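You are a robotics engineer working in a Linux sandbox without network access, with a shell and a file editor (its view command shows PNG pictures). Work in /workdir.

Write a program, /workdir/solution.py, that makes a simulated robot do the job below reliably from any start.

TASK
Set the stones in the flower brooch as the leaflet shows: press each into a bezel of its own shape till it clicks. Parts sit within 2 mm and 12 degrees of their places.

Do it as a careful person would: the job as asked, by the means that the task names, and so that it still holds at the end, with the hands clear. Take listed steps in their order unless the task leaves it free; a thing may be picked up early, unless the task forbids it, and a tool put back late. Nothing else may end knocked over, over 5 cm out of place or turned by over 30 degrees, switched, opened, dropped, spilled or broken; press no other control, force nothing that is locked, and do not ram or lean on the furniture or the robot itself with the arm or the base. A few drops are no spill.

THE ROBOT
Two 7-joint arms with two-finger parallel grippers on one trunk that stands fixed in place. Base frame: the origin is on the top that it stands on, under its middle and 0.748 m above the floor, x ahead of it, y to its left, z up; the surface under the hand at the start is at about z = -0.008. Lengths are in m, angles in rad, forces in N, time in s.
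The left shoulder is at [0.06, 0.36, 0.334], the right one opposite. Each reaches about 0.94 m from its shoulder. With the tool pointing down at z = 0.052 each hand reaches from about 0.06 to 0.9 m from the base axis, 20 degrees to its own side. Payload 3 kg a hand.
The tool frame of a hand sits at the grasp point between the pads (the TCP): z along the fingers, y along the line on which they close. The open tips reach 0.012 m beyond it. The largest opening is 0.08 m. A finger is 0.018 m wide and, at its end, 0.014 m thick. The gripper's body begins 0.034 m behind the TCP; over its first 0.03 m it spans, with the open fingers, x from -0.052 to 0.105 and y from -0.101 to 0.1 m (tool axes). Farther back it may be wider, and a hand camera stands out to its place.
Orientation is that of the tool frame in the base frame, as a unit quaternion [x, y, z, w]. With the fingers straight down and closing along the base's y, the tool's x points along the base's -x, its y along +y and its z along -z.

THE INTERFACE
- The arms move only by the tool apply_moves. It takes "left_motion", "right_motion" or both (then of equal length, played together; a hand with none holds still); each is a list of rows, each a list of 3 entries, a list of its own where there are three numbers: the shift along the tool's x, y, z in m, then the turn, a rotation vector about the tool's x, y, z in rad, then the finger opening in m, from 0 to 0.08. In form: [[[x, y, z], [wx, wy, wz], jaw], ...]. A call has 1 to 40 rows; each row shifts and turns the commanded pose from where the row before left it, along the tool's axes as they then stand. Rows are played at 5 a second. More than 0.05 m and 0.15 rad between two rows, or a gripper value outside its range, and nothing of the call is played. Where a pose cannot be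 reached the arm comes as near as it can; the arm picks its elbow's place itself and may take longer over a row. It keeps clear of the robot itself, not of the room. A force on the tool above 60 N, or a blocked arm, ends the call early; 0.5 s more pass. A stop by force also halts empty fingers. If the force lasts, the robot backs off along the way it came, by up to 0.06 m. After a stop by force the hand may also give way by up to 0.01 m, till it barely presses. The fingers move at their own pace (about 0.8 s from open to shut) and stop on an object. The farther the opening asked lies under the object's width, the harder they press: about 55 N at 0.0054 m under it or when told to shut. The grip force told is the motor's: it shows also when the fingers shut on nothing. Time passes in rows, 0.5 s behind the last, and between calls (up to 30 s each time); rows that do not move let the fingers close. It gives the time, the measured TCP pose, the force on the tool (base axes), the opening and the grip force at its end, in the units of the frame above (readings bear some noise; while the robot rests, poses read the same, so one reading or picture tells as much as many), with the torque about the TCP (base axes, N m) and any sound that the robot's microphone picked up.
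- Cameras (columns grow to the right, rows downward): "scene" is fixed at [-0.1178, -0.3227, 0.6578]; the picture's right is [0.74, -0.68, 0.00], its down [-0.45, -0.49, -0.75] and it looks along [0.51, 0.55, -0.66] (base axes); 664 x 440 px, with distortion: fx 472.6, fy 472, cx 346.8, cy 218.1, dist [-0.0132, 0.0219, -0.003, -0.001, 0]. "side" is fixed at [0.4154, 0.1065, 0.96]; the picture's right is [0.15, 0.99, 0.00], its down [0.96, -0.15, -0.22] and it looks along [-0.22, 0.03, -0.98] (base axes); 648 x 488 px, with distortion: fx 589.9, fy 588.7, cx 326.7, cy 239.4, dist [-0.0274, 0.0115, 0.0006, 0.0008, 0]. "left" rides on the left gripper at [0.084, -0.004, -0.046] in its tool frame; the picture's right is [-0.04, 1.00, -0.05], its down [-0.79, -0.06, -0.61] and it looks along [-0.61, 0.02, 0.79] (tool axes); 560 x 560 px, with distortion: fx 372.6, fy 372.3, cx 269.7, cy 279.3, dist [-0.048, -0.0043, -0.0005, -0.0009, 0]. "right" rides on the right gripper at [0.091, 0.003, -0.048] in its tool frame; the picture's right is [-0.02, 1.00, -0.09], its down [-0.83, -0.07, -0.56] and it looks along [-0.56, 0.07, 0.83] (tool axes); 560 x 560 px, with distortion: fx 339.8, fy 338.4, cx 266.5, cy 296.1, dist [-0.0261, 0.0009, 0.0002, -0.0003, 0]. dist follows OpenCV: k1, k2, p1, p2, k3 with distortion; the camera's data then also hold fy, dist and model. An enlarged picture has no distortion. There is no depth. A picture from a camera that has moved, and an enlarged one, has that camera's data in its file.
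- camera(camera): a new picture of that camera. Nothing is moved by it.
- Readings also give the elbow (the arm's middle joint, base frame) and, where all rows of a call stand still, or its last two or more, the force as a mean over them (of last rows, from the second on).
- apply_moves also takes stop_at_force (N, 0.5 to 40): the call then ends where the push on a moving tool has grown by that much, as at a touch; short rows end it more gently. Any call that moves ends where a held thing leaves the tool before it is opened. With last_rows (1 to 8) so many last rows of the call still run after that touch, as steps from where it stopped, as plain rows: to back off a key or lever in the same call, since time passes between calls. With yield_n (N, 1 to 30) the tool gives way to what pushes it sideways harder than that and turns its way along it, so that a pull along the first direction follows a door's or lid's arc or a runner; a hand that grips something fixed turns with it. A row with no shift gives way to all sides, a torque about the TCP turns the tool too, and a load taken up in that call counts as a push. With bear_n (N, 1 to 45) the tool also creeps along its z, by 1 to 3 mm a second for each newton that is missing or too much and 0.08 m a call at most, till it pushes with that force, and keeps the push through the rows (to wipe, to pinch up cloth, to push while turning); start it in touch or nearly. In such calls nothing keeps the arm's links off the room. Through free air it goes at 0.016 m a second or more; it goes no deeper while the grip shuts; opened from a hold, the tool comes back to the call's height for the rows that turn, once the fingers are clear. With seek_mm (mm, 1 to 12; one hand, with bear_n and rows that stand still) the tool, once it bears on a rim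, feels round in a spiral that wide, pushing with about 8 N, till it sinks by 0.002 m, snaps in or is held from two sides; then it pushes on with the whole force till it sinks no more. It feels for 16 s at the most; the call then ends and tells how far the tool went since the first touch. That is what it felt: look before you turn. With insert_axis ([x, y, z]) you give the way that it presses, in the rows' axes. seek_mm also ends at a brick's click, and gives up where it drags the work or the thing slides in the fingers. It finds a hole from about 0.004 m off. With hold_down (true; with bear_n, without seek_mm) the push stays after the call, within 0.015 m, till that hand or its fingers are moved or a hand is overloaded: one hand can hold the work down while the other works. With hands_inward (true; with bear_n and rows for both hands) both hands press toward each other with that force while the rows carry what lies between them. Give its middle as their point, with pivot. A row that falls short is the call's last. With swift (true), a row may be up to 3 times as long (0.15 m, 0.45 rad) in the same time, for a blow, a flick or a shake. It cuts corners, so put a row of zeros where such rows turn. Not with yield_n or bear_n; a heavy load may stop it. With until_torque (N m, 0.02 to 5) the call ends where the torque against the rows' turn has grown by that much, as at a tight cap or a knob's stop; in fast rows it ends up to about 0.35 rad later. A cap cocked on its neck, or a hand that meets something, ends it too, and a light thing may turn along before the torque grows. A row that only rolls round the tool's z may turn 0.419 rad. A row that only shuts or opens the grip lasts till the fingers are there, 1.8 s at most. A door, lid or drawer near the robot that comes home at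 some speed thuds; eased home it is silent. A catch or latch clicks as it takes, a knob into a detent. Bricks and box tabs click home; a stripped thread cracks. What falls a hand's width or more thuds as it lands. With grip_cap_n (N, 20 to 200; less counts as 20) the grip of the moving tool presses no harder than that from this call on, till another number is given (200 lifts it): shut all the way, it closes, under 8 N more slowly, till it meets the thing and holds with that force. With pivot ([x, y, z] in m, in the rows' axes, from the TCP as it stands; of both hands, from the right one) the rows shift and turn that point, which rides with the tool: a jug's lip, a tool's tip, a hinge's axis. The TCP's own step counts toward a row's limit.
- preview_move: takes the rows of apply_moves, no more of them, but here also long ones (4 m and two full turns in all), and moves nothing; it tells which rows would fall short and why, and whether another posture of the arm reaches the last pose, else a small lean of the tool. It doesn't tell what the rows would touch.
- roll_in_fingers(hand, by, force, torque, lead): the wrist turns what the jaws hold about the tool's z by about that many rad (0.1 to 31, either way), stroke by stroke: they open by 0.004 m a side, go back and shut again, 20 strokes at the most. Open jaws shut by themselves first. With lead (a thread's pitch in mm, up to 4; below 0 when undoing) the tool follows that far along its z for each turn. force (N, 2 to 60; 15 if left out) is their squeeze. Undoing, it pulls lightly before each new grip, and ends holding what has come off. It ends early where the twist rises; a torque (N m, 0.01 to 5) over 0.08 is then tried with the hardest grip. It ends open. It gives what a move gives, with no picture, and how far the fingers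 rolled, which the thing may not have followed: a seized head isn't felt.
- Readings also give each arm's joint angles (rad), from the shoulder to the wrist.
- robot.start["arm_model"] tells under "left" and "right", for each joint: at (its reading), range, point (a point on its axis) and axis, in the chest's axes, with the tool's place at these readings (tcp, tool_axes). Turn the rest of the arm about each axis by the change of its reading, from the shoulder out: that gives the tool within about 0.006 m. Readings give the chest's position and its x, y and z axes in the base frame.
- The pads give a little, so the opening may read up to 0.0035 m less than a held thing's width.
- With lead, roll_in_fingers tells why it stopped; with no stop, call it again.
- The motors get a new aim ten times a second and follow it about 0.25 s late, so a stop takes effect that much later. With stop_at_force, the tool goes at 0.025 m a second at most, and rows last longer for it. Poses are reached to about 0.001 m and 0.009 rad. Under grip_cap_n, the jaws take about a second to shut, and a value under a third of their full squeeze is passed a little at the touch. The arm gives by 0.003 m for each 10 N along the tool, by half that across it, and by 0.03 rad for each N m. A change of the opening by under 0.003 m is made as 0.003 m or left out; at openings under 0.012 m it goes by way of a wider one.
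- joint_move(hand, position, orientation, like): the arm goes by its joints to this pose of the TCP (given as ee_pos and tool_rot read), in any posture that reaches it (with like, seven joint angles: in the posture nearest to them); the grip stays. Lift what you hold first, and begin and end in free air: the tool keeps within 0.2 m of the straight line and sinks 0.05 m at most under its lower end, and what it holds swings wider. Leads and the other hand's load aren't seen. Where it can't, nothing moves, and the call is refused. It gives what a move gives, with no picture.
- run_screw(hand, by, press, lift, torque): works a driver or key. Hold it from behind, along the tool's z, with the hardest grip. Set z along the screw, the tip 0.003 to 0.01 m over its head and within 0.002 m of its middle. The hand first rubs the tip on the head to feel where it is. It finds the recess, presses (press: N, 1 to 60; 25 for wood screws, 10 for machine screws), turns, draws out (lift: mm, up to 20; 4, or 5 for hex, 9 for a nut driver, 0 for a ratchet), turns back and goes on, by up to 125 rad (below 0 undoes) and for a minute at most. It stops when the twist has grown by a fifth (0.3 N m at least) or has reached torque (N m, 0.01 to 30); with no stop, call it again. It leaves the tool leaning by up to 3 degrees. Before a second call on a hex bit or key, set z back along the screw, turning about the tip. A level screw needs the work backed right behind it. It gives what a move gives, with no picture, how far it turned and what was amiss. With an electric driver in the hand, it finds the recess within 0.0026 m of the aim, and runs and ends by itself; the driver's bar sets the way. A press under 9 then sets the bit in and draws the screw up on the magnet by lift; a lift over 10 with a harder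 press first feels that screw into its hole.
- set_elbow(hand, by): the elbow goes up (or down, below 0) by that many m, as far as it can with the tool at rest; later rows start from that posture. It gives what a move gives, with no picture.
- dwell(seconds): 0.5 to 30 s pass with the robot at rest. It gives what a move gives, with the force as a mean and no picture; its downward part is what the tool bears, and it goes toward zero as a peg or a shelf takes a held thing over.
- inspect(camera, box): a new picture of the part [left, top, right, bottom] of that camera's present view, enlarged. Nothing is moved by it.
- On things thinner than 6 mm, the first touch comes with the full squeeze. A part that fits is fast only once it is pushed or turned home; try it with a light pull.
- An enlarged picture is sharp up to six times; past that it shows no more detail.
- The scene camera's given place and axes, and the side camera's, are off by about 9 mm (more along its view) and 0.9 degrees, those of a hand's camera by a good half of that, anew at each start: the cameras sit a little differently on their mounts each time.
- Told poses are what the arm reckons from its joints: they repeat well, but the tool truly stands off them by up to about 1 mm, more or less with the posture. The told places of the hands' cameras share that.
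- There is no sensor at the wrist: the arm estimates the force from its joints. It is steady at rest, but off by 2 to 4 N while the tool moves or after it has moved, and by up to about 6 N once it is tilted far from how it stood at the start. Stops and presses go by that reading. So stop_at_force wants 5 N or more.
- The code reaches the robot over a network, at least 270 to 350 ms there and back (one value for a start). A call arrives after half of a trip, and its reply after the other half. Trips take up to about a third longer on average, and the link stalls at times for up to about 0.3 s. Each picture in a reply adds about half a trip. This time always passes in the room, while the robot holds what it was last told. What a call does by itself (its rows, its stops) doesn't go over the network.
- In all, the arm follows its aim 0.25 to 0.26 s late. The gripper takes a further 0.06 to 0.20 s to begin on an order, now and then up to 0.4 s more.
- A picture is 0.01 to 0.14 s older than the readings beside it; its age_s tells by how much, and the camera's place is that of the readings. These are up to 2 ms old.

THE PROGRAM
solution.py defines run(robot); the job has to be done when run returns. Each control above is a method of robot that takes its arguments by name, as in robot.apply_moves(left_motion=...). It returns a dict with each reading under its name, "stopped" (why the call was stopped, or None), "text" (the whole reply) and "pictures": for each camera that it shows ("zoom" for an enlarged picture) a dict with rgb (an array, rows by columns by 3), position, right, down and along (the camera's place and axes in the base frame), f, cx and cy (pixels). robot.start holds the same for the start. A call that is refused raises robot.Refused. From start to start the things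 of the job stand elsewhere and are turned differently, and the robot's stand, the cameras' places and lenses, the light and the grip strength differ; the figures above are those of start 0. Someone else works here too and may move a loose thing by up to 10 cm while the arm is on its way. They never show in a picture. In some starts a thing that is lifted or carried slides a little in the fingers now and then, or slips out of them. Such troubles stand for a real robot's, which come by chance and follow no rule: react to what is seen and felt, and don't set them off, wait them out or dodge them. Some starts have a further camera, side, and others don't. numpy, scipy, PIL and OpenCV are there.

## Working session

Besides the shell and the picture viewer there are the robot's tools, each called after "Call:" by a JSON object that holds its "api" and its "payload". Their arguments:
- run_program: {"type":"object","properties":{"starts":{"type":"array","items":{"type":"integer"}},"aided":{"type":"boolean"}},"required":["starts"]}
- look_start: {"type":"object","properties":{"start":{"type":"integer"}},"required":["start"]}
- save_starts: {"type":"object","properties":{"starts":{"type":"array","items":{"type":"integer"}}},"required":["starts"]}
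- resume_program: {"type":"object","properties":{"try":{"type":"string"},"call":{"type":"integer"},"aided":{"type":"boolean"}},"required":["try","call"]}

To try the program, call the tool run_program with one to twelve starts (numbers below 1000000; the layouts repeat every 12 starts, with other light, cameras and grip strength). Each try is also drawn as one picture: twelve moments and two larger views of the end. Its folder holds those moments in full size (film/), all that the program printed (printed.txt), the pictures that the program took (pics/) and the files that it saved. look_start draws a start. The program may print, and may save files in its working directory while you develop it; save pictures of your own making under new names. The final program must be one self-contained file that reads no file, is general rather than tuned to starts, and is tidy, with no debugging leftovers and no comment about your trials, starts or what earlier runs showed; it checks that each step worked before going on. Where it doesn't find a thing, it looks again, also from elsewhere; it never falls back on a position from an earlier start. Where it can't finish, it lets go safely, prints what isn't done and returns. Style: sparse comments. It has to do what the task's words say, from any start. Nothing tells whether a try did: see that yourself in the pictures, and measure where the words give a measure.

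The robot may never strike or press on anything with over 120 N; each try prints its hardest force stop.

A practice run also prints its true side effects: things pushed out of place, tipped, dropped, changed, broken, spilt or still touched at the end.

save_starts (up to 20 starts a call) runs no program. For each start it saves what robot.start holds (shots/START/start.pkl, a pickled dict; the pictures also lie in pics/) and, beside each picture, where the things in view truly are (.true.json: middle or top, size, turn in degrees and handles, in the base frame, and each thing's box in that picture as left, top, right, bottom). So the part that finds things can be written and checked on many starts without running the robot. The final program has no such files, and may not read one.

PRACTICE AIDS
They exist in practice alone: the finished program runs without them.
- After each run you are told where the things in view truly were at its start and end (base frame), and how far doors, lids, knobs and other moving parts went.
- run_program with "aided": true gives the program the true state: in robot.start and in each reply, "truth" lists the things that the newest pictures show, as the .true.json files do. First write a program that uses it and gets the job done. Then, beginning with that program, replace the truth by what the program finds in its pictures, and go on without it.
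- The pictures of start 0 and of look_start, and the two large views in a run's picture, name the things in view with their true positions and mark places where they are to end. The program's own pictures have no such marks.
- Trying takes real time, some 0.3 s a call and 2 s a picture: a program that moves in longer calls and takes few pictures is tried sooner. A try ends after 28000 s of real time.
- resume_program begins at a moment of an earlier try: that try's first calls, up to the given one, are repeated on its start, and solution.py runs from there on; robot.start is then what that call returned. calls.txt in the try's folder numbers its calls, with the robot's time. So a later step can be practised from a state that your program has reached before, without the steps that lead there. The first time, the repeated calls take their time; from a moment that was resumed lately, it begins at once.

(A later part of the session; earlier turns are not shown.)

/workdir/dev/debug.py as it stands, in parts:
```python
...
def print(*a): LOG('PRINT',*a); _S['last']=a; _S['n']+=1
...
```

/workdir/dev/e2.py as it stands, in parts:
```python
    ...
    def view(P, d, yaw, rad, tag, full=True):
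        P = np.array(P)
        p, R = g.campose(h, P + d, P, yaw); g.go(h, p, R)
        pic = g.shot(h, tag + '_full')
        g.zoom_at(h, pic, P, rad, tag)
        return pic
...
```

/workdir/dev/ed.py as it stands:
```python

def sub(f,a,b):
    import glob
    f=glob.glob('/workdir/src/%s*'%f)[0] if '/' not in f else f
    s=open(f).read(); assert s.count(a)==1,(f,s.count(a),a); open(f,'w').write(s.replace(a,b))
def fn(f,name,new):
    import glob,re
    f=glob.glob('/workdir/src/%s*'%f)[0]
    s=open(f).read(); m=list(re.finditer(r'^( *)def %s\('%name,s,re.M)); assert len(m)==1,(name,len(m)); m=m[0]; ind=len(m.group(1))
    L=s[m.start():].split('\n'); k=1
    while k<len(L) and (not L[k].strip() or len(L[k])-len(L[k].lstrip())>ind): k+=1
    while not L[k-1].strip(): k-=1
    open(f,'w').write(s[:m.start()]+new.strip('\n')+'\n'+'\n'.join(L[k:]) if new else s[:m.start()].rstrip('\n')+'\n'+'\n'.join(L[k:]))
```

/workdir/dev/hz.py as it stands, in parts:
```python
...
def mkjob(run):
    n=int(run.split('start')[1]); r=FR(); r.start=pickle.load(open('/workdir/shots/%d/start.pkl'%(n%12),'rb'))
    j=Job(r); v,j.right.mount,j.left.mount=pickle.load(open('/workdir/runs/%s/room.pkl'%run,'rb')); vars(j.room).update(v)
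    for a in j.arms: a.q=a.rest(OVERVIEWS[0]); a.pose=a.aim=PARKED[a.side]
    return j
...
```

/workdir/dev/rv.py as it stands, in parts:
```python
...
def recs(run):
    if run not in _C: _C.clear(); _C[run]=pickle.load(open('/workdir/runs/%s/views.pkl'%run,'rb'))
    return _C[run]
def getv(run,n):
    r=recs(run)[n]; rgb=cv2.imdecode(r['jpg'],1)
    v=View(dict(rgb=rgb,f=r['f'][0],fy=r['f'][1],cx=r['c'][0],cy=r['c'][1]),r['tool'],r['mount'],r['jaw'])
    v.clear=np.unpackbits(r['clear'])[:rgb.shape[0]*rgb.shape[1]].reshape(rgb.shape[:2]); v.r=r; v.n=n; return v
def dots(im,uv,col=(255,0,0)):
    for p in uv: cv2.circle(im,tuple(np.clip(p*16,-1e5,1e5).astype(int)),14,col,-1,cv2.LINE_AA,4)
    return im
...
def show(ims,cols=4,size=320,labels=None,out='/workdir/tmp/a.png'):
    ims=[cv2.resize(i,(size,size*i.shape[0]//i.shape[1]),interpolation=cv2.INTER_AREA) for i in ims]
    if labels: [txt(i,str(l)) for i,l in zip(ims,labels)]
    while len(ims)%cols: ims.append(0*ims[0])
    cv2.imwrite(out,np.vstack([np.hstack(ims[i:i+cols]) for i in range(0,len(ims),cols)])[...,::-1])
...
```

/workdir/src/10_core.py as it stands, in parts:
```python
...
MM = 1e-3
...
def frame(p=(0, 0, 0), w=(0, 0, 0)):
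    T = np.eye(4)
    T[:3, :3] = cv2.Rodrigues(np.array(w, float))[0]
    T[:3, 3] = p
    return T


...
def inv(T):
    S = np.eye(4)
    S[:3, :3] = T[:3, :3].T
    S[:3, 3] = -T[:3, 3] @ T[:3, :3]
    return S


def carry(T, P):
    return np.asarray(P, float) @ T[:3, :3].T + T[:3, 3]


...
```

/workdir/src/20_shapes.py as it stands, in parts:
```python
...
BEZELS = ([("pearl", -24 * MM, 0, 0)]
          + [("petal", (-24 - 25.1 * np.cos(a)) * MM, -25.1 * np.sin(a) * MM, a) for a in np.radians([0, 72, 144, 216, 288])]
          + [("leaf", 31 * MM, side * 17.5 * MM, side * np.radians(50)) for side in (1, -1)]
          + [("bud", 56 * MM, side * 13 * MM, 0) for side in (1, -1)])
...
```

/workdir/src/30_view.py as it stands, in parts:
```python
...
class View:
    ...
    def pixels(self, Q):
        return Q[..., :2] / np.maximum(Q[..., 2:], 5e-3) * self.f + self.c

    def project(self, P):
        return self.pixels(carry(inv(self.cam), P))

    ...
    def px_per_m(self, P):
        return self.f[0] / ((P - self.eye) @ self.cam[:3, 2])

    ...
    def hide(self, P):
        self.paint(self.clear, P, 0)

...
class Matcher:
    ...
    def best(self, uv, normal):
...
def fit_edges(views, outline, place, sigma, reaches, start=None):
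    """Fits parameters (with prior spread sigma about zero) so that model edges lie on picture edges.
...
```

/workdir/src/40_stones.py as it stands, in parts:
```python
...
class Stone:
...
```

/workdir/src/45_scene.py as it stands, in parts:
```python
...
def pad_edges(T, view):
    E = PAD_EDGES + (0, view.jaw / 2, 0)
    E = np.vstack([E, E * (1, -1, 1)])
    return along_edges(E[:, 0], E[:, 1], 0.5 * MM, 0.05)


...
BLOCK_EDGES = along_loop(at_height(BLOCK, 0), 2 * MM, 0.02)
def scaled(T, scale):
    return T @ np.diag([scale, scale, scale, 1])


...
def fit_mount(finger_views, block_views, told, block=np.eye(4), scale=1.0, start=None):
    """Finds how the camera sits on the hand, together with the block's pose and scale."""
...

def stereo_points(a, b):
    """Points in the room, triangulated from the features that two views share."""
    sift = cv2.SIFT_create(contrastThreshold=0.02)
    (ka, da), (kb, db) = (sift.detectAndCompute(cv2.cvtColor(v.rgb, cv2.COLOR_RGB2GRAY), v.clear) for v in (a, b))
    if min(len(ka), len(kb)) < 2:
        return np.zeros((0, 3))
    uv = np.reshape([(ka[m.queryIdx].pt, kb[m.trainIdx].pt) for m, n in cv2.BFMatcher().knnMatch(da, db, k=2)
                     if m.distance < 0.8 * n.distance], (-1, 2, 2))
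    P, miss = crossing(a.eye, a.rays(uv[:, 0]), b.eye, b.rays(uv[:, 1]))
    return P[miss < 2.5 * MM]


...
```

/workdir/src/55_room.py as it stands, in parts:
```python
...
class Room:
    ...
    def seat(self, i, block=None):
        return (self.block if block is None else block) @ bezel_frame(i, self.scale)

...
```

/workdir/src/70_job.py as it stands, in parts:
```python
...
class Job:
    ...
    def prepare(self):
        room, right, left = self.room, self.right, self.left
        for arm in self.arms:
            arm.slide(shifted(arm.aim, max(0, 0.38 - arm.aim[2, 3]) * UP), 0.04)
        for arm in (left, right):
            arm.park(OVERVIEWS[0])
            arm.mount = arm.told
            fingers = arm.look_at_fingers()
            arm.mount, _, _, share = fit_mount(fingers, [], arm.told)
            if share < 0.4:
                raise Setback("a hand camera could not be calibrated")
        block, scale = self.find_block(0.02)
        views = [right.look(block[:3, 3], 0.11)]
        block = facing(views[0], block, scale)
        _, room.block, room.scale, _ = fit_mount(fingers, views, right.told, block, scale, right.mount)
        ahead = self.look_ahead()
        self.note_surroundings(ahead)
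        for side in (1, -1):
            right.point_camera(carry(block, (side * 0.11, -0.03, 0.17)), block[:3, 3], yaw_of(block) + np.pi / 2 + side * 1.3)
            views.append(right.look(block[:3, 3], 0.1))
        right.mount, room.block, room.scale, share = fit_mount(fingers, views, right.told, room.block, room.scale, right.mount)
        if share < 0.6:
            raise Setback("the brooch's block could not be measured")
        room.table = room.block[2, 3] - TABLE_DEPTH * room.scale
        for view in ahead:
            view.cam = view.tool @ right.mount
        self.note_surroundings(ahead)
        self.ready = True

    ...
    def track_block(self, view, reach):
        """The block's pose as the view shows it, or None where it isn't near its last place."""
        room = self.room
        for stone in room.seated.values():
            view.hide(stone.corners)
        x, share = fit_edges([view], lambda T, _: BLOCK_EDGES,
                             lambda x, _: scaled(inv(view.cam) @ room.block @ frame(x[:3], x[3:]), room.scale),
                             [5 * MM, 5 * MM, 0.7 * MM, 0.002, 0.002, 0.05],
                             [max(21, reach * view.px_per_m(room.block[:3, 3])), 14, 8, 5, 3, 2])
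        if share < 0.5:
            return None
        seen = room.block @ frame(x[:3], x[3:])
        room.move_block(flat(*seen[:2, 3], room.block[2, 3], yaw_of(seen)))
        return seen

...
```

Call:
{"api": "run_program", "payload": {"starts": [11,36,37,38,40,44], "aided": true}}

```text
start 11: the program ran to its end; ended at 642 s after 412 calls; force stops 0; side effects: none; picture: runs/021_start11/film.png
truly, at the start (base frame, m): blue petal stone middle [0.303, -0.044, 0.015], turned -75.0 degrees; blue petal stone middle [0.07, 0.053, 0.002], turned -15.0 degrees; blue petal stone middle [0.367, -0.06, 0.015], turned 85.0 degrees; blue petal stone middle [0.284, 0.241, 0.015], turned 29.0 degrees; blue petal stone middle [0.111, 0.194, 0.002], turned -90.0 degrees; green leaf stone middle [0.229, -0.11, 0.015], turned 178.0 degrees; green leaf stone middle [0.338, 0.11, 0.015], turned 50.0 degrees; pink bud stone middle [0.345, 0.083, 0.015], turned 87.0 degrees; pink bud stone middle [0.218, 0.222, 0.015], turned -105.0 degrees; brooch pearl middle [0.305, 0.319, 0.004], turned -160.0 degrees; pink tiara crystal middle [0.405, -0.166, 0.012], turned -32.0 degrees; green tiara crystal middle [0.42, -0.211, 0.012], turned -52.0 degrees; leaflet middle [0.682, -0.258, 0.129], turned -77.0 degrees; leaflet middle [0.525, 0.229, 0.129], turned -87.0 degrees; round tiara pearl middle [0.378, -0.226, 0.013], turned -72.0 degrees; round tiara pearl middle [0.323, -0.196, 0.013], turned -72.0 degrees
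truly, at the end (base frame, m): blue petal stone middle [0.231, 0.13, 0.032], turned -76.0 degrees; blue petal stone middle [0.227, 0.078, 0.032], turned 68.0 degrees; blue petal stone middle [0.258, 0.086, 0.032], turned 139.0 degrees; blue petal stone middle [0.211, 0.106, 0.032], turned -4.0 degrees; blue petal stone middle [0.261, 0.118, 0.032], turned -149.0 degrees; green leaf stone middle [0.27, 0.05, 0.032], turned 154.0 degrees; green leaf stone middle [0.233, 0.041, 0.032], turned 54.0 degrees; pink bud stone middle [0.272, 0.023, 0.032], turned 133.0 degrees; pink bud stone middle [0.244, 0.016, 0.032], turned -46.0 degrees; brooch pearl middle [0.238, 0.103, 0.034], turned -12.0 degrees; leaflet middle [0.682, -0.258, 0.129], turned -77.0 degrees; purple cloth middle [0.292, 0.721, 0.019], its own corners [[0.28, 0.73, -0.003], [0.276, 0.62, 0.008], [0.261, 0.67, 0.052], [0.337, 0.849, -0.003]], 26% lying open; green tiara crystal middle [0.42, -0.211, 0.012], turned -52.0 degrees; round tiara pearl middle [0.378, -0.226, 0.013], turned -72.0 degrees; pink tiara crystal middle [0.405, -0.166, 0.012], turned -32.0 degrees; green tiara crystal middle [0.332, -0.24, 0.012], turned -32.0 degrees
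('all stones are set',) prints 1 views 101 cpu 61

start 36: the program ran to its end; ended at 703 s after 442 calls; force stops 0; side effects: none; picture: runs/021_start36/film.png
truly, at the start (base frame, m): blue petal stone middle [0.447, 0.024, -0.003], turned -119.0 degrees; blue petal stone middle [0.103, 0.241, -0.003], turned -159.0 degrees; blue petal stone middle [0.351, -0.029, 0.009], turned -164.0 degrees; blue petal stone middle [0.418, 0.073, -0.003], turned -164.0 degrees; blue petal stone middle [0.349, 0.188, 0.009], turned 92.0 degrees; green leaf stone middle [0.356, 0.083, 0.009], turned -124.0 degrees; green leaf stone middle [0.365, 0.276, 0.009], turned -146.0 degrees; pink bud stone middle [0.218, 0.045, 0.009], turned 146.0 degrees; pink bud stone middle [0.107, -0.045, -0.003], turned -47.0 degrees; brooch pearl middle [0.215, 0.204, 0.011], turned -60.0 degrees; leaflet middle [0.579, 0.139, 0.127], turned -87.0 degrees; leaflet middle [0.648, -0.316, 0.127], turned -81.0 degrees; pink tiara crystal middle [0.389, -0.178, 0.008], turned -46.0 degrees; green tiara crystal middle [0.393, -0.226, 0.008], turned -66.0 degrees; round tiara pearl middle [0.349, -0.23, 0.009], turned -86.0 degrees; brooch frame middle [0.278, 0.115, 0.018], turned -86.0 degrees
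truly, at the end (base frame, m): blue petal stone middle [0.293, 0.12, 0.026], turned 129.0 degrees; blue petal stone middle [0.275, 0.166, 0.026], turned -87.0 degrees; blue petal stone middle [0.262, 0.118, 0.026], turned 57.0 degrees; blue petal stone middle [0.251, 0.146, 0.026], turned -15.0 degrees; green leaf stone middle [0.298, 0.084, 0.026], turned -36.0 degrees; green leaf stone middle [0.262, 0.082, 0.026], turned -136.0 degrees; pink bud stone middle [0.268, 0.056, 0.026], turned 94.0 degrees; pink bud stone middle [0.295, 0.058, 0.026], turned -27.0 degrees; brooch pearl middle [0.276, 0.14, 0.028], turned -56.0 degrees; leaflet middle [0.648, -0.316, 0.127], turned -81.0 degrees; purple cloth middle [0.423, 0.726, 0.015], its own corners [[0.414, 0.737, -0.008], [0.392, 0.629, 0.004], [0.386, 0.68, 0.048], [0.488, 0.845, -0.008]], 26% lying open; green tiara crystal middle [0.393, -0.226, 0.008], turned -66.0 degrees; pink tiara crystal middle [0.389, -0.178, 0.008], turned -46.0 degrees; round tiara pearl middle [0.349, -0.23, 0.009], turned -86.0 degrees
('all stones are set',) prints 2 views 111 cpu 69

start 37: the program ran to its end; ended at 712 s after 473 calls; force stops 0; side effects: none; picture: runs/021_start37/film.png
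truly, at the start (base frame, m): blue petal stone middle [0.351, 0.158, 0.015], turned -39.0 degrees; blue petal stone middle [0.139, 0.19, 0.004], turned 51.0 degrees; blue petal stone middle [0.316, -0.072, 0.015], turned -95.0 degrees; blue petal stone middle [0.123, -0.084, 0.004], turned -60.0 degrees; blue petal stone middle [0.146, 0.108, 0.004], turned -90.0 degrees; green leaf stone middle [0.095, 0.069, 0.004], turned -114.0 degrees; green leaf stone middle [0.386, -0.054, 0.004], turned -92.0 degrees; pink bud stone middle [0.365, 0.014, 0.015], turned -142.0 degrees; pink bud stone middle [0.333, 0.261, 0.015], turned -16.0 degrees; brooch pearl middle [0.273, 0.337, 0.005], turned 161.0 degrees; leaflet middle [0.523, 0.131, 0.127], turned -96.0 degrees; purple cloth middle [0.51, 0.686, 0.022], its own corners [[0.502, 0.698, -0.001], [0.463, 0.595, 0.011], [0.465, 0.647, 0.055], [0.594, 0.792, -0.001]], 26% lying open; pink tiara crystal middle [0.322, -0.168, 0.015], turned -56.0 degrees; green tiara crystal middle [0.318, -0.216, 0.015], turned -76.0 degrees; leaflet middle [0.56, -0.42, 0.127], turned -92.0 degrees; round tiara pearl middle [0.273, -0.212, 0.016], turned -96.0 degrees
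truly, at the end (base frame, m): blue petal stone middle [0.245, 0.122, 0.03], turned -23.0 degrees; blue petal stone middle [0.251, 0.095, 0.03], turned 49.0 degrees; blue petal stone middle [0.268, 0.136, 0.03], turned -95.0 degrees; blue petal stone middle [0.279, 0.092, 0.03], turned 121.0 degrees; blue petal stone middle [0.289, 0.118, 0.03], turned -167.0 degrees; green leaf stone middle [0.278, 0.06, 0.03], turned 135.0 degrees; green leaf stone middle [0.246, 0.063, 0.03], turned 35.0 degrees; pink bud stone middle [0.272, 0.037, 0.03], turned -125.0 degrees; pink bud stone middle [0.248, 0.039, 0.03], turned 24.0 degrees; brooch pearl middle [0.266, 0.113, 0.032], turned 94.0 degrees; leaflet middle [0.56, -0.42, 0.127], turned -92.0 degrees; purple cloth middle [0.51, 0.686, 0.022], its own corners [[0.502, 0.698, -0.001], [0.463, 0.595, 0.011], [0.465, 0.647, 0.055], [0.594, 0.792, -0.001]], 26% lying open; green tiara crystal middle [0.318, -0.216, 0.015], turned -76.0 degrees; pink tiara crystal middle [0.322, -0.168, 0.015], turned -56.0 degrees
('all stones are set',) prints 2 views 134 cpu 86

start 38: the program ran to its end; ended at 628 s after 402 calls; force stops 0; side effects: none; picture: runs/021_start38/film.png
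truly, at the start (base frame, m): blue petal stone middle [0.23, 0.081, 0.012], turned 5.0 degrees; blue petal stone middle [0.365, 0.25, 0.012], turned -140.0 degrees; blue petal stone middle [0.396, 0.046, 0.012], turned 40.0 degrees; blue petal stone middle [0.173, 0.034, 0.0], turned 23.0 degrees; blue petal stone middle [0.403, 0.24, 0.012], turned 159.0 degrees; green leaf stone middle [0.078, 0.103, 0.0], turned -107.0 degrees; green leaf stone middle [0.37, 0.164, 0.012], turned -169.0 degrees; pink bud stone middle [0.065, 0.209, 0.0], turned 35.0 degrees; pink bud stone middle [0.163, 0.188, 0.0], turned -154.0 degrees; brooch pearl middle [0.33, 0.387, 0.001], turned 2.0 degrees; leaflet middle [0.632, 0.162, 0.125], turned -85.0 degrees; pink tiara crystal middle [0.393, -0.138, 0.011], turned -38.0 degrees; brooch frame middle [0.295, 0.118, 0.02], turned -87.0 degrees; black project board middle [0.314, 0.12, 0.008], turned -87.0 degrees; green tiara crystal middle [0.403, -0.184, 0.011], turned -58.0 degrees; purple cloth middle [0.433, 0.727, 0.018], its own corners [[0.423, 0.737, -0.005], [0.403, 0.629, 0.007], [0.395, 0.681, 0.051], [0.497, 0.846, -0.005]], 26% lying open
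truly, at the end (base frame, m): blue petal stone middle [0.27, 0.15, 0.028], turned -14.0 degrees; blue petal stone middle [0.317, 0.153, 0.028], turned -158.0 degrees; blue petal stone middle [0.28, 0.123, 0.028], turned 58.0 degrees; blue petal stone middle [0.292, 0.168, 0.028], turned -86.0 degrees; blue petal stone middle [0.309, 0.125, 0.028], turned 129.0 degrees; green leaf stone middle [0.314, 0.091, 0.028], turned 143.0 degrees; green leaf stone middle [0.28, 0.089, 0.028], turned -137.0 degrees; pink bud stone middle [0.312, 0.066, 0.028], turned -177.0 degrees; pink bud stone middle [0.286, 0.064, 0.028], turned -119.0 degrees; brooch pearl middle [0.294, 0.144, 0.029], turned 3.0 degrees; leaflet middle [0.656, -0.285, 0.125], turned -78.0 degrees; purple cloth middle [0.433, 0.727, 0.018], its own corners [[0.423, 0.737, -0.005], [0.403, 0.629, 0.007], [0.395, 0.681, 0.051], [0.497, 0.846, -0.005]], 26% lying open; green tiara crystal middle [0.403, -0.184, 0.011], turned -58.0 degrees; round tiara pearl middle [0.361, -0.194, 0.012], turned -78.0 degrees; pink tiara crystal middle [0.393, -0.138, 0.011], turned -38.0 degrees; blue project board middle [0.367, -0.312, 0.004], turned -78.0 degrees
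('all stones are set',) prints 4 views 118 cpu 80

start 40: the program ran to its end; ended at 706 s after 465 calls; force stops 0; side effects: none; picture: runs/021_start40/film.png
truly, at the start (base frame, m): blue petal stone middle [0.186, 0.172, -0.003], turned -63.0 degrees; blue petal stone middle [0.431, 0.159, 0.01], turned 98.0 degrees; blue petal stone middle [0.491, -0.101, -0.003], turned -33.0 degrees; blue petal stone middle [0.164, 0.009, -0.003], turned 55.0 degrees; blue petal stone middle [0.411, -0.039, 0.01], turned 114.0 degrees; green leaf stone middle [0.475, 0.161, -0.003], turned -113.0 degrees; green leaf stone middle [0.189, 0.093, -0.003], turned -68.0 degrees; pink bud stone middle [0.452, 0.023, -0.003], turned -115.0 degrees; pink bud stone middle [0.425, 0.117, 0.01], turned 26.0 degrees; brooch pearl middle [0.421, 0.248, 0.011], turned -137.0 degrees; leaflet middle [0.606, 0.185, 0.121], turned -96.0 degrees; leaflet middle [0.599, -0.361, 0.121], turned -95.0 degrees; pink tiara crystal middle [0.369, -0.158, 0.008], turned -62.0 degrees; green tiara crystal middle [0.359, -0.207, 0.008], turned -82.0 degrees; brooch frame middle [0.315, 0.124, 0.019], turned -98.0 degrees; black project board middle [0.336, 0.123, 0.005], turned -98.0 degrees
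truly, at the end (base frame, m): blue petal stone middle [0.321, 0.176, 0.026], turned -98.0 degrees; blue petal stone middle [0.33, 0.127, 0.026], turned 118.0 degrees; blue petal stone middle [0.294, 0.162, 0.026], turned -26.0 degrees; blue petal stone middle [0.3, 0.131, 0.026], turned 46.0 degrees; blue petal stone middle [0.344, 0.155, 0.026], turned -170.0 degrees; green leaf stone middle [0.292, 0.096, 0.026], turned 32.0 degrees; green leaf stone middle [0.328, 0.091, 0.026], turned -47.0 degrees; pink bud stone middle [0.32, 0.066, 0.026], turned -98.0 degrees; pink bud stone middle [0.293, 0.069, 0.026], turned -8.0 degrees; brooch pearl middle [0.318, 0.15, 0.028], turned -145.0 degrees; leaflet middle [0.599, -0.361, 0.121], turned -95.0 degrees; green tiara crystal middle [0.359, -0.207, 0.008], turned -82.0 degrees; pink tiara crystal middle [0.369, -0.158, 0.008], turned -62.0 degrees
('all stones are set',) prints 6 views 140 cpu 70

start 44: the program ran to its end; ended at 628 s after 438 calls; force stops 0; side effects: none; picture: runs/021_start44/film.png
truly, at the start (base frame, m): blue petal stone middle [0.354, 0.114, 0.017], turned -46.0 degrees; blue petal stone middle [0.293, 0.285, 0.017], turned -175.0 degrees; blue petal stone middle [0.32, 0.214, 0.017], turned 53.0 degrees; blue petal stone middle [0.187, -0.059, 0.017], turned 148.0 degrees; blue petal stone middle [0.087, 0.197, 0.005], turned 107.0 degrees; green leaf stone middle [0.168, 0.124, 0.017], turned -42.0 degrees; green leaf stone middle [0.225, -0.037, 0.017], turned 110.0 degrees; pink bud stone middle [0.098, 0.063, 0.005], turned -43.0 degrees; pink bud stone middle [0.265, -0.089, 0.005], turned 166.0 degrees; brooch pearl middle [0.305, 0.04, 0.018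], turned -55.0 degrees; leaflet middle [0.55, 0.17, 0.128], turned -88.0 degrees; purple cloth middle [0.462, 0.72, 0.023], its own corners [[0.453, 0.731, 0.0], [0.419, 0.627, 0.012], [0.418, 0.679, 0.056], [0.541, 0.83, 0.0]], 26% lying open
truly, at the end (base frame, m): blue petal stone middle [0.242, 0.168, 0.032], turned -92.0 degrees; blue petal stone middle [0.264, 0.15, 0.032], turned -165.0 degrees; blue petal stone middle [0.225, 0.125, 0.032], turned 51.0 degrees; blue petal stone middle [0.254, 0.123, 0.032], turned 123.0 degrees; blue petal stone middle [0.218, 0.152, 0.032], turned -20.0 degrees; green leaf stone middle [0.221, 0.091, 0.032], turned 38.0 degrees; green leaf stone middle [0.255, 0.089, 0.032], turned 138.0 degrees; pink bud stone middle [0.225, 0.066, 0.032], turned -122.0 degrees; pink bud stone middle [0.25, 0.065, 0.032], turned 118.0 degrees; brooch pearl middle [0.241, 0.144, 0.034], turned -57.0 degrees; leaflet middle [0.565, -0.355, 0.128], turned -94.0 degrees; purple cloth middle [0.462, 0.72, 0.023], its own corners [[0.453, 0.731, 0.0], [0.419, 0.627, 0.012], [0.418, 0.679, 0.056], [0.541, 0.83, 0.0]], 26% lying open
('all stones are set',) prints 2 views 169 cpu 84
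```

```bash
cd /workdir && sh dev/sm 021; ls runs/021_start36 runs/021_start36/film; grep -h "  !" runs/021_*/log.txt | cut -c1-150
```

```text
== 11 refused 0 relays 4 pushfail 0 surveys 1 stops 0: 1 all stones are set;
== 36 refused 0 relays 6 pushfail 0 surveys 1 stops 0: 1 all stones are set; 1 bud: no bezel is in reach;
== 37 refused 2 relays 5 pushfail 0 surveys 2 stops 0: 1 all stones are set; 1 petal: no stone shows where one was expected;
== 38 refused 0 relays 2 pushfail 0 surveys 1 stops 0: 1 all stones are set; 2 pearl: no stone shows where one was expected; 1 petal: no bezel is in reach;
== 40 refused 0 relays 4 pushfail 0 surveys 2 stops 0: 1 all stones are set; 4 pearl: a hand camera could not be calibrated; 1 petal: the brooch is not where it was;
== 44 refused 0 relays 2 pushfail 0 surveys 2 stops 0: 1 all stones are set; 1 pearl: no stone shows where one was expected;
runs/021_start36:
calls.txt
film
film.png
jumps.pkl
log.txt
pics
printed.txt
room.pkl
solution.py
views.pkl

runs/021_start36/film:
00_0s.png
01_24s.png
02_63s.png
03_89s.png
04_129s.png
05_162s.png
06_229s.png
07_285s.png
08_395s.png
09_490s.png
10_637s.png
11_703s.png
```

View /workdir/runs/021_start36/film.png

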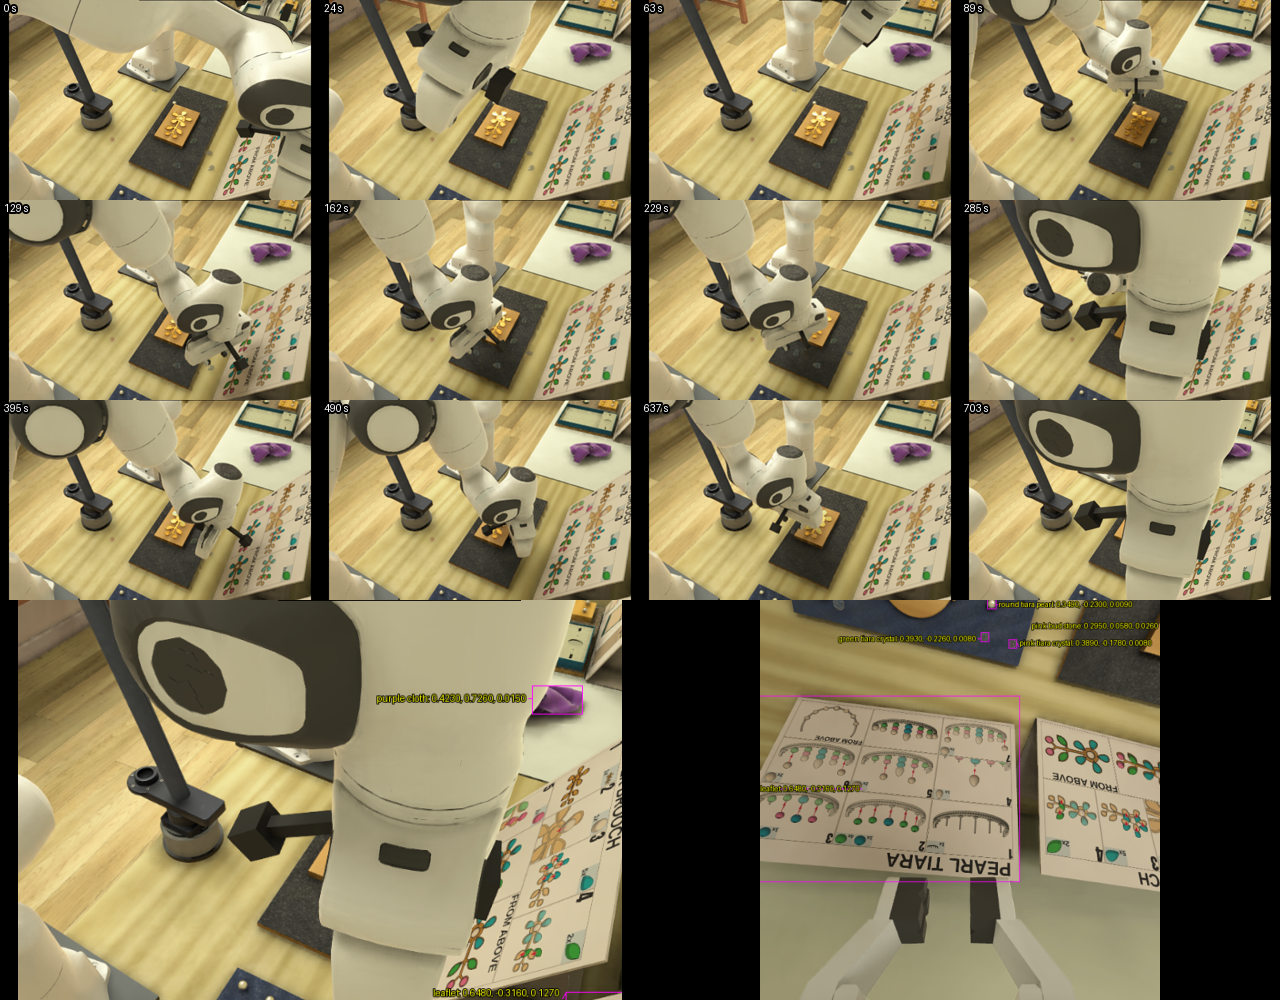

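```bash
cd /workdir && grep -h "mount" runs/021_start40/log.txt | cut -c1-170; echo; for s in 11 36 37 38 44; do grep -h mount runs/021_start$s/log.txt | grep -o "share[0-9.]*" | tr '\n' ' '; echo; done; for d in runs/01[5-9]_* runs/020_*; do echo -n "$d: "; grep -h mount $d/log.txt | grep -o "share[0-9.]*" | tr '\n' ' '; echo; done | sed 's/share//g'; grep -n -B4 -A3 "not where it was" runs/021_start40/log.txt | cut -c1-170; cat dev/hz.py dev/rv.py
```

```text
    9 mount [-6.38  4.3  -7.88] [0.44 7.03 5.15] [0. 0. 0.] s1.0000 share0.32 [0.05, 0.05, 0.02]
   16 mount [-6.54  4.21 -6.22] [ 2.15 10.34  1.91] [0. 0. 0.] s1.0000 share0.25 [0.05, 0.05, 0.02]
   23 mount [-6.26  4.31 -7.7 ] [-0.27  6.59  5.54] [0. 0. 0.] s1.0000 share0.31 [0.05, 0.05, 0.02]
   30 mount [-6.53  4.72 -7.59] [2.65 9.35 3.83] [0. 0. 0.] s1.0000 share0.30 [0.05, 0.05, 0.02]
   37 mount [ -7.4    2.11 -10.75] [-4.51  6.29  3.75] [0. 0. 0.] s1.0000 share0.88 [0.05, 0.05, 0.02]
   44 mount [ 1.81 -1.27 -3.56] [ 3.93 -5.39 -6.52] [0. 0. 0.] s1.0000 share0.84 [0.05, 0.05, 0.02]
   49 mount [ 1.8  -1.23 -3.59] [ 4.36 -5.3  -6.54] [314.41 124.78  18.34] s1.0491 share0.90 [0.05, 0.05, 0.02]
   69 mount [ 1.61 -1.34 -3.52] [ 3.22 -3.97 -7.43] [314.85 125.45  18.94] s1.0475 share0.94 [0.05, 0.05, 0.02]

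share0.83 share0.80 share0.88 share0.93 
share0.68 share0.79 share0.87 share0.91 
share0.82 share0.76 share0.85 share0.92 
share0.90 share0.85 share0.90 share0.94 
share0.89 share0.81 share0.88 share0.93 
runs/015_start3: 0.86 0.79 0.88 0.93 
runs/015_start6: 0.87 0.81 0.88 0.93 
runs/016_start0: 0.80 0.79 0.87 0.93 
runs/016_start1: 0.85 0.84 0.90 0.94 
runs/016_start11: 0.84 0.80 0.87 0.93 
runs/016_start18: 0.86 0.91 0.95 0.97 
runs/016_start19: 0.88 0.85 0.90 0.95 
runs/016_start2: 0.90 0.84 0.90 0.94 
runs/016_start21: 0.79 0.86 0.92 0.96 
runs/016_start4: 0.81 0.71 0.85 0.93 
runs/016_start5: 0.85 0.85 0.90 0.95 
runs/016_start8: 0.82 0.73 0.82 0.90 
runs/017_start2: 0.90 0.84 0.90 0.94 
runs/018_start2: 0.90 0.84 0.90 0.94 
runs/019_start10: 0.77 0.74 0.78 0.94 
runs/019_start11: 0.83 0.80 0.87 0.93 
runs/019_start18: 0.86 0.91 0.95 0.97 
runs/019_start3: 0.84 0.80 0.88 0.93 
runs/019_start5: 0.82 0.85 0.78 0.95 
runs/019_start7: 0.81 0.83 0.89 0.93 
runs/020_start11: 0.84 0.75 0.86 0.92 
runs/020_start3: 0.86 0.80 0.88 0.93 
runs/020_start4: 0.81 0.72 0.86 0.93 
runs/020_start9: 0.85 0.83 0.89 0.94 
99-  402 PICKED w 0.0135 short [-0.1  0.   0. ] q [ 0.87  0.3  -0.03  2.52  0.04  0.32 -0.7 ]
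100-  406   fit in_fingers v88 petal [292.5 162.2  38.2] yaw-26 tilt1 q0.88 d(tool) [-0.4 -0.1  0.2] | TRUE blue petal stone [294. 162.  38.] -26.0 0
101-  406   fit in_fingers v88 petal [292.  162.4  37.8] yaw-26 tilt1 q0.91 d(tool) [-0.6  0.   0.4] | TRUE blue petal stone [294. 162.  38.] -26.0 0
102-  406   block v87 [ 1.04  0.9   1.04 -2.86 -1.31 14.79] 0.48
103:  406 PRINT petal: the brooch is not where it was
104-  406 SETDOWN [370.8 -18.   21. ] yaw60 lean0 roll0 petal [369. -21.  10.] yaw-120 tilt0 q0.00
105-  423   block v89 [-0.43  0.32  0.53 -0.41 -0.85  1.29] 1.0
106-  423   rec v[99] leaf [213.  -50.4  11.2] yaw-98 tilt101 q0.59 / petal t100 0.55 petal t97 0.48 
import sys; sys.path.insert(0,'/workdir/dev')
from rv import *
class FR:
    Refused=RuntimeError
def mkjob(run):
    n=int(run.split('start')[1]); r=FR(); r.start=pickle.load(open('/workdir/shots/%d/start.pkl'%(n%12),'rb'))
    j=Job(r); v,j.right.mount,j.left.mount=pickle.load(open('/workdir/runs/%s/room.pkl'%run,'rb')); vars(j.room).update(v)
    for a in j.arms: a.q=a.rest(OVERVIEWS[0]); a.pose=a.aim=PARKED[a.side]
    return j
def mkstone(j,kind,x,y,yaw,rest=0):
    s=j.room.scale; R=RESTS[kind][rest]
    return Stone(kind,flat(*j.room.ground_at(np.array([x,y])*1e-3),np.radians(yaw))@shifted(R,R[:3,3]*(s-1)),s)
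def gs(g): T=g.tool; return '%s yaw%.0f lean%.0f roll%.0f w%.1f c%.1f %s sw%.0f'%((T[:3,3]*1e3).round(1),np.degrees(np.arctan2(-T[0,1],T[1,1])),-np.degrees(np.arcsin(T[2,0])),np.degrees(np.arcsin(T[2,1])),g.width*1e3,g.cost,g.square,g.sweep*1e3)
import sys,pickle,glob,time
for f in sorted(glob.glob('/workdir/src/*.py')): exec(compile(open(f).read(),f,'exec'))
np.set_printoptions(precision=2,suppress=True,linewidth=220)
_C={}
def recs(run):
    if run not in _C: _C.clear(); _C[run]=pickle.load(open('/workdir/runs/%s/views.pkl'%run,'rb'))
    return _C[run]
def getv(run,n):
    r=recs(run)[n]; rgb=cv2.imdecode(r['jpg'],1)
    v=View(dict(rgb=rgb,f=r['f'][0],fy=r['f'][1],cx=r['c'][0],cy=r['c'][1]),r['tool'],r['mount'],r['jaw'])
    v.clear=np.unpackbits(r['clear'])[:rgb.shape[0]*rgb.shape[1]].reshape(rgb.shape[:2]); v.r=r; v.n=n; return v
def dots(im,uv,col=(255,0,0)):
    for p in uv: cv2.circle(im,tuple(np.clip(p*16,-1e5,1e5).astype(int)),14,col,-1,cv2.LINE_AA,4)
    return im
def sdraw(im,v,st,col=(255,0,0),step=.0012):
    T=inv(v.cam)@st.pose; return dots(im,v.pixels(carry(T,st.silhouette(T,v,step)[0])),col)
def txt(im,s,y=14,sc=.45): cv2.putText(im,s,(2,y),0,sc,(0,0,0),3); cv2.putText(im,s,(2,y),0,sc,(255,255,255),1); return im
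def kind_of(t): return [k for k in OUTLINE if k in t['name']][0]
def tstones(tr): return [t for t in tr if 'stone' in t['name'] or 'brooch pearl' in t['name']]
def show(ims,cols=4,size=320,labels=None,out='/workdir/tmp/a.png'):
    ims=[cv2.resize(i,(size,size*i.shape[0]//i.shape[1]),interpolation=cv2.INTER_AREA) for i in ims]
    if labels: [txt(i,str(l)) for i,l in zip(ims,labels)]
    while len(ims)%cols: ims.append(0*ims[0])
    cv2.imwrite(out,np.vstack([np.hstack(ims[i:i+cols]) for i in range(0,len(ims),cols)])[...,::-1])
if __name__=='__main__':
    ns=[int(a) for a in sys.argv[2:]]; show([getv(sys.argv[1],n).rgb for n in ns],min(4,len(ns)),320 if len(ns)>3 else 420,ns)
```

```bash
cd /workdir && for d in runs/01[5-9]_* runs/02*; do grep -h mount $d/log.txt | grep -v "share0.[23]" | head -2 | cut -c13-60; done | sort -u | awk 'NR%2==0' | tr '\n' ' ' | sed 's/\[0\. *0*\.* *0*\.*\]* *s*1*\.*0*//g'; echo; grep -h "  block v" runs/021*/log.txt runs/019*/log.txt | awk '{print $NF}' | sort -n | head -30 | tr '\n' ' '
cat > tmp/t.py <<'EOF'
exec(open('dev/hz.py').read())
run='021_start40'
ims=[]
for n in (0,1,2):
    v=getv(run,n); told=v.r['told']; im=v.rgb.copy()
    dots(im,v.pixels(carry(inv(told),pad_edges(None,v)[0])))
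    m=fit_mount([getv(run,k) for k in (0,1,2)],[],told)[0]
    dots(im,v.pixels(carry(inv(m),pad_edges(None,v)[0])),(0,255,0)); ims.append(im); print(im.shape)
v=getv(run,87); im=v.rgb.copy(); im[v.clear==0]//=2
dots(im,v.project(carry(v.r['block'],BLOCK_EDGES[0]*v.r['scale']))); ims.append(im)
show(ims,2,480)
EOF
python tmp/t.py
```

```text
[ 0.04 -1.98  0.95] [-7.15 -2.53 -3.25] [ 0.04 -1.99  0.96] [-7.25 -2.52 -3.26] [ 0.55 -7.54  2.92] [ -0.59 -13.44  -8.23] [ 0.78  0.36 -9.42] [ 7.89 -4.54 -4.13] [ 0.86 -2.3  -1.32] [-9.97 -6.1  -5.15] [ 1.02  0.2  -5.93] [-6.92  2.76 -0.06] [ 1.62 -2.   -5.94] [-4.25 -3.   -3.52] [ 1.81 -1.27 -3.56] [ 3.93 -5.39 -6.52] [ 1.89 -2.88 -1.69] [-8.37 -6.87  2.61] [-0.41  0.82  6.96] [-4.96 -8.63  8.46] [-0.62 -8.67 -8.24] [-5.52 -1.28 11.48] [-0.73 -5.25  8.99] [ -8.17 -13.93  -3.57] [-1.12  0.24 -3.95] [-3.74 -6.71  1.97] [-1.21 -0.99  3.95] [-10.3    0.57  -3.16] [-2.07 -4.4  -5.43] [8.36 3.72 3.19] [-2.23 -1.32  3.03] [-8.03  5.4   4.09] [-2.6   3.11 -0.39] [-7.87 -3.86 -6.31] [-2.74 -0.39 -3.78] [ 0.51 -1.64 -8.44] [-3.2   1.37 -3.  ] [-4.03  1.59 -2.52] [-3.21 -2.12  5.53] [-2.27 -3.62  0.26] [-3.62  2.64  0.73] [ 0.14 -7.86 10.11] [-3.65  2.62  0.73] [-0.04 -7.58  9.96] [-4.06 -0.68 -2.  ] [-2.42 -3.9  -3.86] [-4.65 -0.24 -7.37] [-3.28  0.14 -6.89] [-4.68 -5.96  0.35] [ 2.2  -1.83 -2.95] [-4.78 -5.9   0.33] [ 2.75 -1.16 -3.5 ] [-5.74 -2.4  -0.59] [ 6.01 -6.14  7.59] [-7.76 -1.31 -8.93] [ 6.01  8.16 -4.92] [-7.8  -1.32 -8.93] [ 5.86  8.39 -5.19] [2.54 1.92 1.72] [-4.32  5.67 -2.52] 
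0.48 0.68 0.89 0.93 0.94 0.95 0.95 0.96 0.96 0.98 0.98 0.98 0.98 0.98 0.99 0.99 0.99 0.99 0.99 0.99 0.99 0.99 0.99 0.99 0.99 0.99 0.99 0.99 0.99 0.99 (560, 560, 3)
(560, 560, 3)
(560, 560, 3)
```

View /workdir/tmp/a.png

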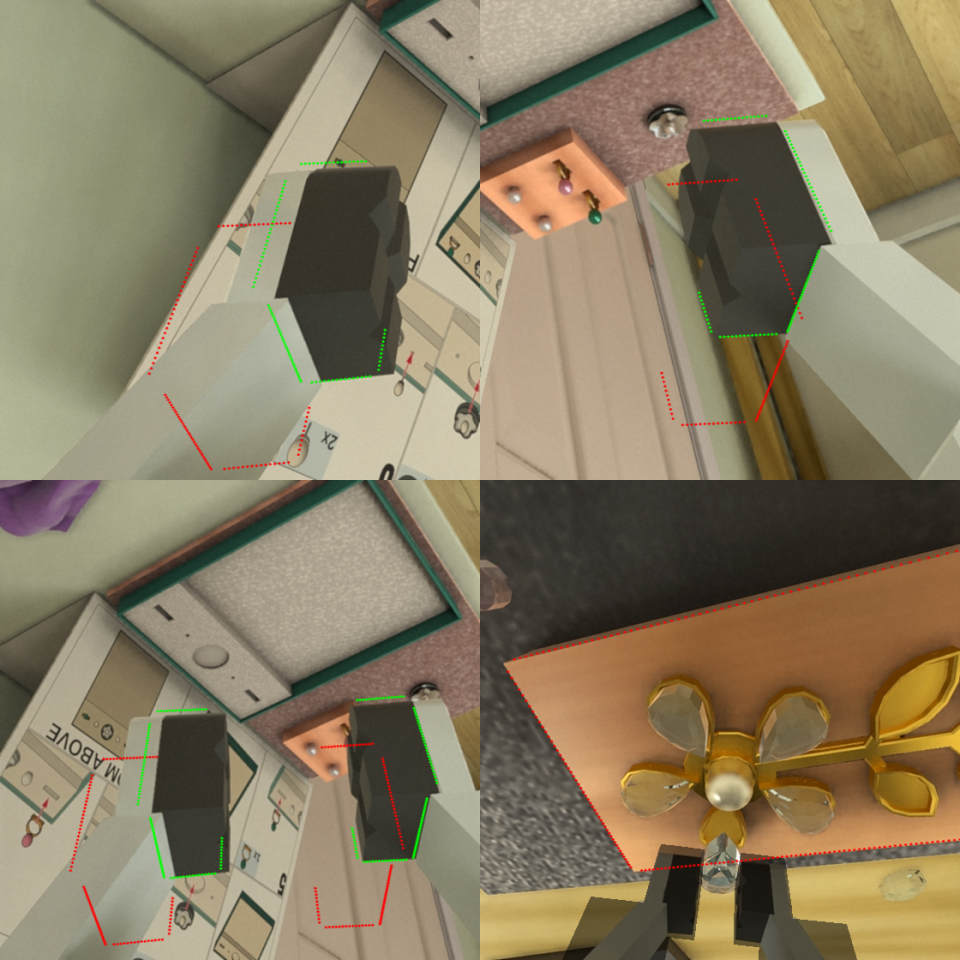

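```bash
cd /workdir && cat > tmp/e.py <<'EOF'
exec(open('dev/ed.py').read())
sub('45','''def stereo_points(a, b):''','''def mount_from_fingers(views, told):
    """The camera's seat by the fingers alone, and the share of their edges that agrees with it."""
    shifts = sorted(product((0, 7 * MM, -7 * MM), (0, 7 * MM, -7 * MM), (0, 10 * MM, -10 * MM)), key=np.linalg.norm)
    mount, _, _, share = best_fit((fit_mount(views, [], told, start=told @ frame(shift)) for shift in shifts), 0.75)
    return mount, share


def stereo_points(a, b):''')
s=open('src/30_view.py').read()
open('src/30_view.py','w').write(s.rstrip('\n')+'''


def best_fit(fits, enough):
    """The first of the fits whose share (its last entry) is enough, or else the best."""
    tried = []
    for fit in fits:
        tried.append(fit)
        if fit[-1] > enough:
            break
    return max(tried, key=lambda fit: fit[-1])
''')
sub('70','''            arm.mount, _, _, share = fit_mount(fingers, [], arm.told)
            if share < 0.4:''','''            arm.mount, share = mount_from_fingers(fingers, arm.told)
            if share < 0.5:''')
sub('70','''        x, share = fit_edges([view], lambda T, _: BLOCK_EDGES,
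                             lambda x, _: scaled(inv(view.cam) @ room.block @ frame(x[:3], x[3:]), room.scale),
                             [5 * MM, 5 * MM, 0.7 * MM, 0.002, 0.002, 0.05],
                             [max(21, reach * view.px_per_m(room.block[:3, 3])), 14, 8, 5, 3, 2])
''','''
        def place(x, _):
            return scaled(inv(view.cam) @ room.block @ frame(x[:3], x[3:]), room.scale)

        sigma, far = [5 * MM, 5 * MM, 0.7 * MM, 0.002, 0.002, 0.05], max(21, reach * view.px_per_m(room.block[:3, 3]))
        x, share = best_fit((fit_edges([view], lambda *_: BLOCK_EDGES, place, sigma, [*first, 5, 3, 2])
                             for first in ([8], [], [far, 14, 8], [18, 12, 8])), 0.9)
''')
EOF
python tmp/e.py; cat > tmp/t.py <<'EOF'
exec(open('dev/hz.py').read())
from multiprocessing import Pool
import os
cv2.setNumThreads(1)
def one(run):
    R=recs(run); idx=[i for i,r in enumerate(R) if r['by']=='look_at_fingers']; out=[]
    rng=np.random.default_rng(len(R))
    for k in (idx[:3],idx[-3:]):
        V=[getv(run,i) for i in k]; told=V[0].r['told']; t=time.time()
        m,s=mount_from_fingers(V,told); o='%.2f(%.0fs)'%(s,time.time()-t); bad=0
        for _ in range(6):
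            d=rng.normal(0,1,6)*[6e-3,6e-3,9e-3,.006,.006,.006]
            m2,s2=mount_from_fingers(V,m@frame(d[:3],d[3:])); e=np.linalg.norm(inv(m)[:3,3]-inv(m2)[:3,3])*1e3
            if e>.4 or s2<s-.1: o+=' BAD%s e%.1f s%.2f'%((d[:3]*1e3).round(),e,s2)
        out.append(o)
    j=mkjob(run); sh=[]
    for i,r in enumerate(R):
        if r['by']=='line_up' and r['point'] is None:
            v=getv(run,i); j.room.block=r['block']; j.room.seated={}
            for k in r['seated']: j.room.seated[k]=Stone(BEZELS[k][0],j.room.seat(k),j.room.scale)
            v.hide(Stone(r['held'][0],v.tool@r['held'][1],j.room.scale).corners)
            b=j.track_block(v,6e-3); sh.append(9 if b is None else np.linalg.norm((b-r['block'])[:2,3])*1e3)
    return run,out,'maxshift %.1f'%max(sh,default=0)
runs=[os.path.basename(d) for d in sorted(glob.glob('runs/021_*')+glob.glob('runs/019_*')+glob.glob('runs/016_*'))]
with Pool(os.cpu_count()) as p:
    for r in p.map(one,runs): print(*r)
EOF
nproc; time OMP_NUM_THREADS=1 python tmp/t.py
```

```text
2
016_start0 ['0.80(0s)', '0.79(0s)'] maxshift 2.2
016_start1 ['0.85(0s)', '0.84(0s)'] maxshift 2.5
016_start11 ['0.84(0s)', '0.80(0s)'] maxshift 1.2
016_start18 ['0.86(0s)', '0.91(0s)'] maxshift 1.1
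016_start19 ['0.88(0s)', '0.85(0s)'] maxshift 1.7
016_start2 ['0.90(0s)', '0.84(0s)'] maxshift 2.6
016_start21 ['0.79(0s) BAD[-3. -1. 24.] e2.0 s0.32', '0.86(0s)'] maxshift 0.8
016_start4 ['0.81(0s)', '0.71(2s)'] maxshift 1.1
016_start5 ['0.85(0s)', '0.85(0s)'] maxshift 0.8
016_start8 ['0.82(0s)', '0.73(2s)'] maxshift 0.8
019_start10 ['0.77(0s)', '0.74(2s)'] maxshift 1.4
019_start11 ['0.83(0s)', '0.80(0s)'] maxshift 0.7
019_start18 ['0.86(0s)', '0.91(0s)'] maxshift 1.5
019_start3 ['0.84(0s)', '0.80(0s)'] maxshift 0.7
019_start5 ['0.82(0s)', '0.85(0s)'] maxshift 0.6
019_start7 ['0.81(0s)', '0.83(0s)'] maxshift 1.0
021_start11 ['0.83(0s)', '0.80(0s)'] maxshift 0.8
021_start36 ['0.68(2s)', '0.79(0s)'] maxshift 0.9
021_start37 ['0.82(0s)', '0.76(0s)'] maxshift 0.7
021_start38 ['0.90(0s)', '0.85(0s)'] maxshift 1.0
021_start40 ['0.89(0s)', '0.84(0s)'] maxshift 1.0
021_start44 ['0.89(0s)', '0.81(0s)'] maxshift 1.1
real	0m50.957s
user	1m30.611s
sys	0m1.546s
```

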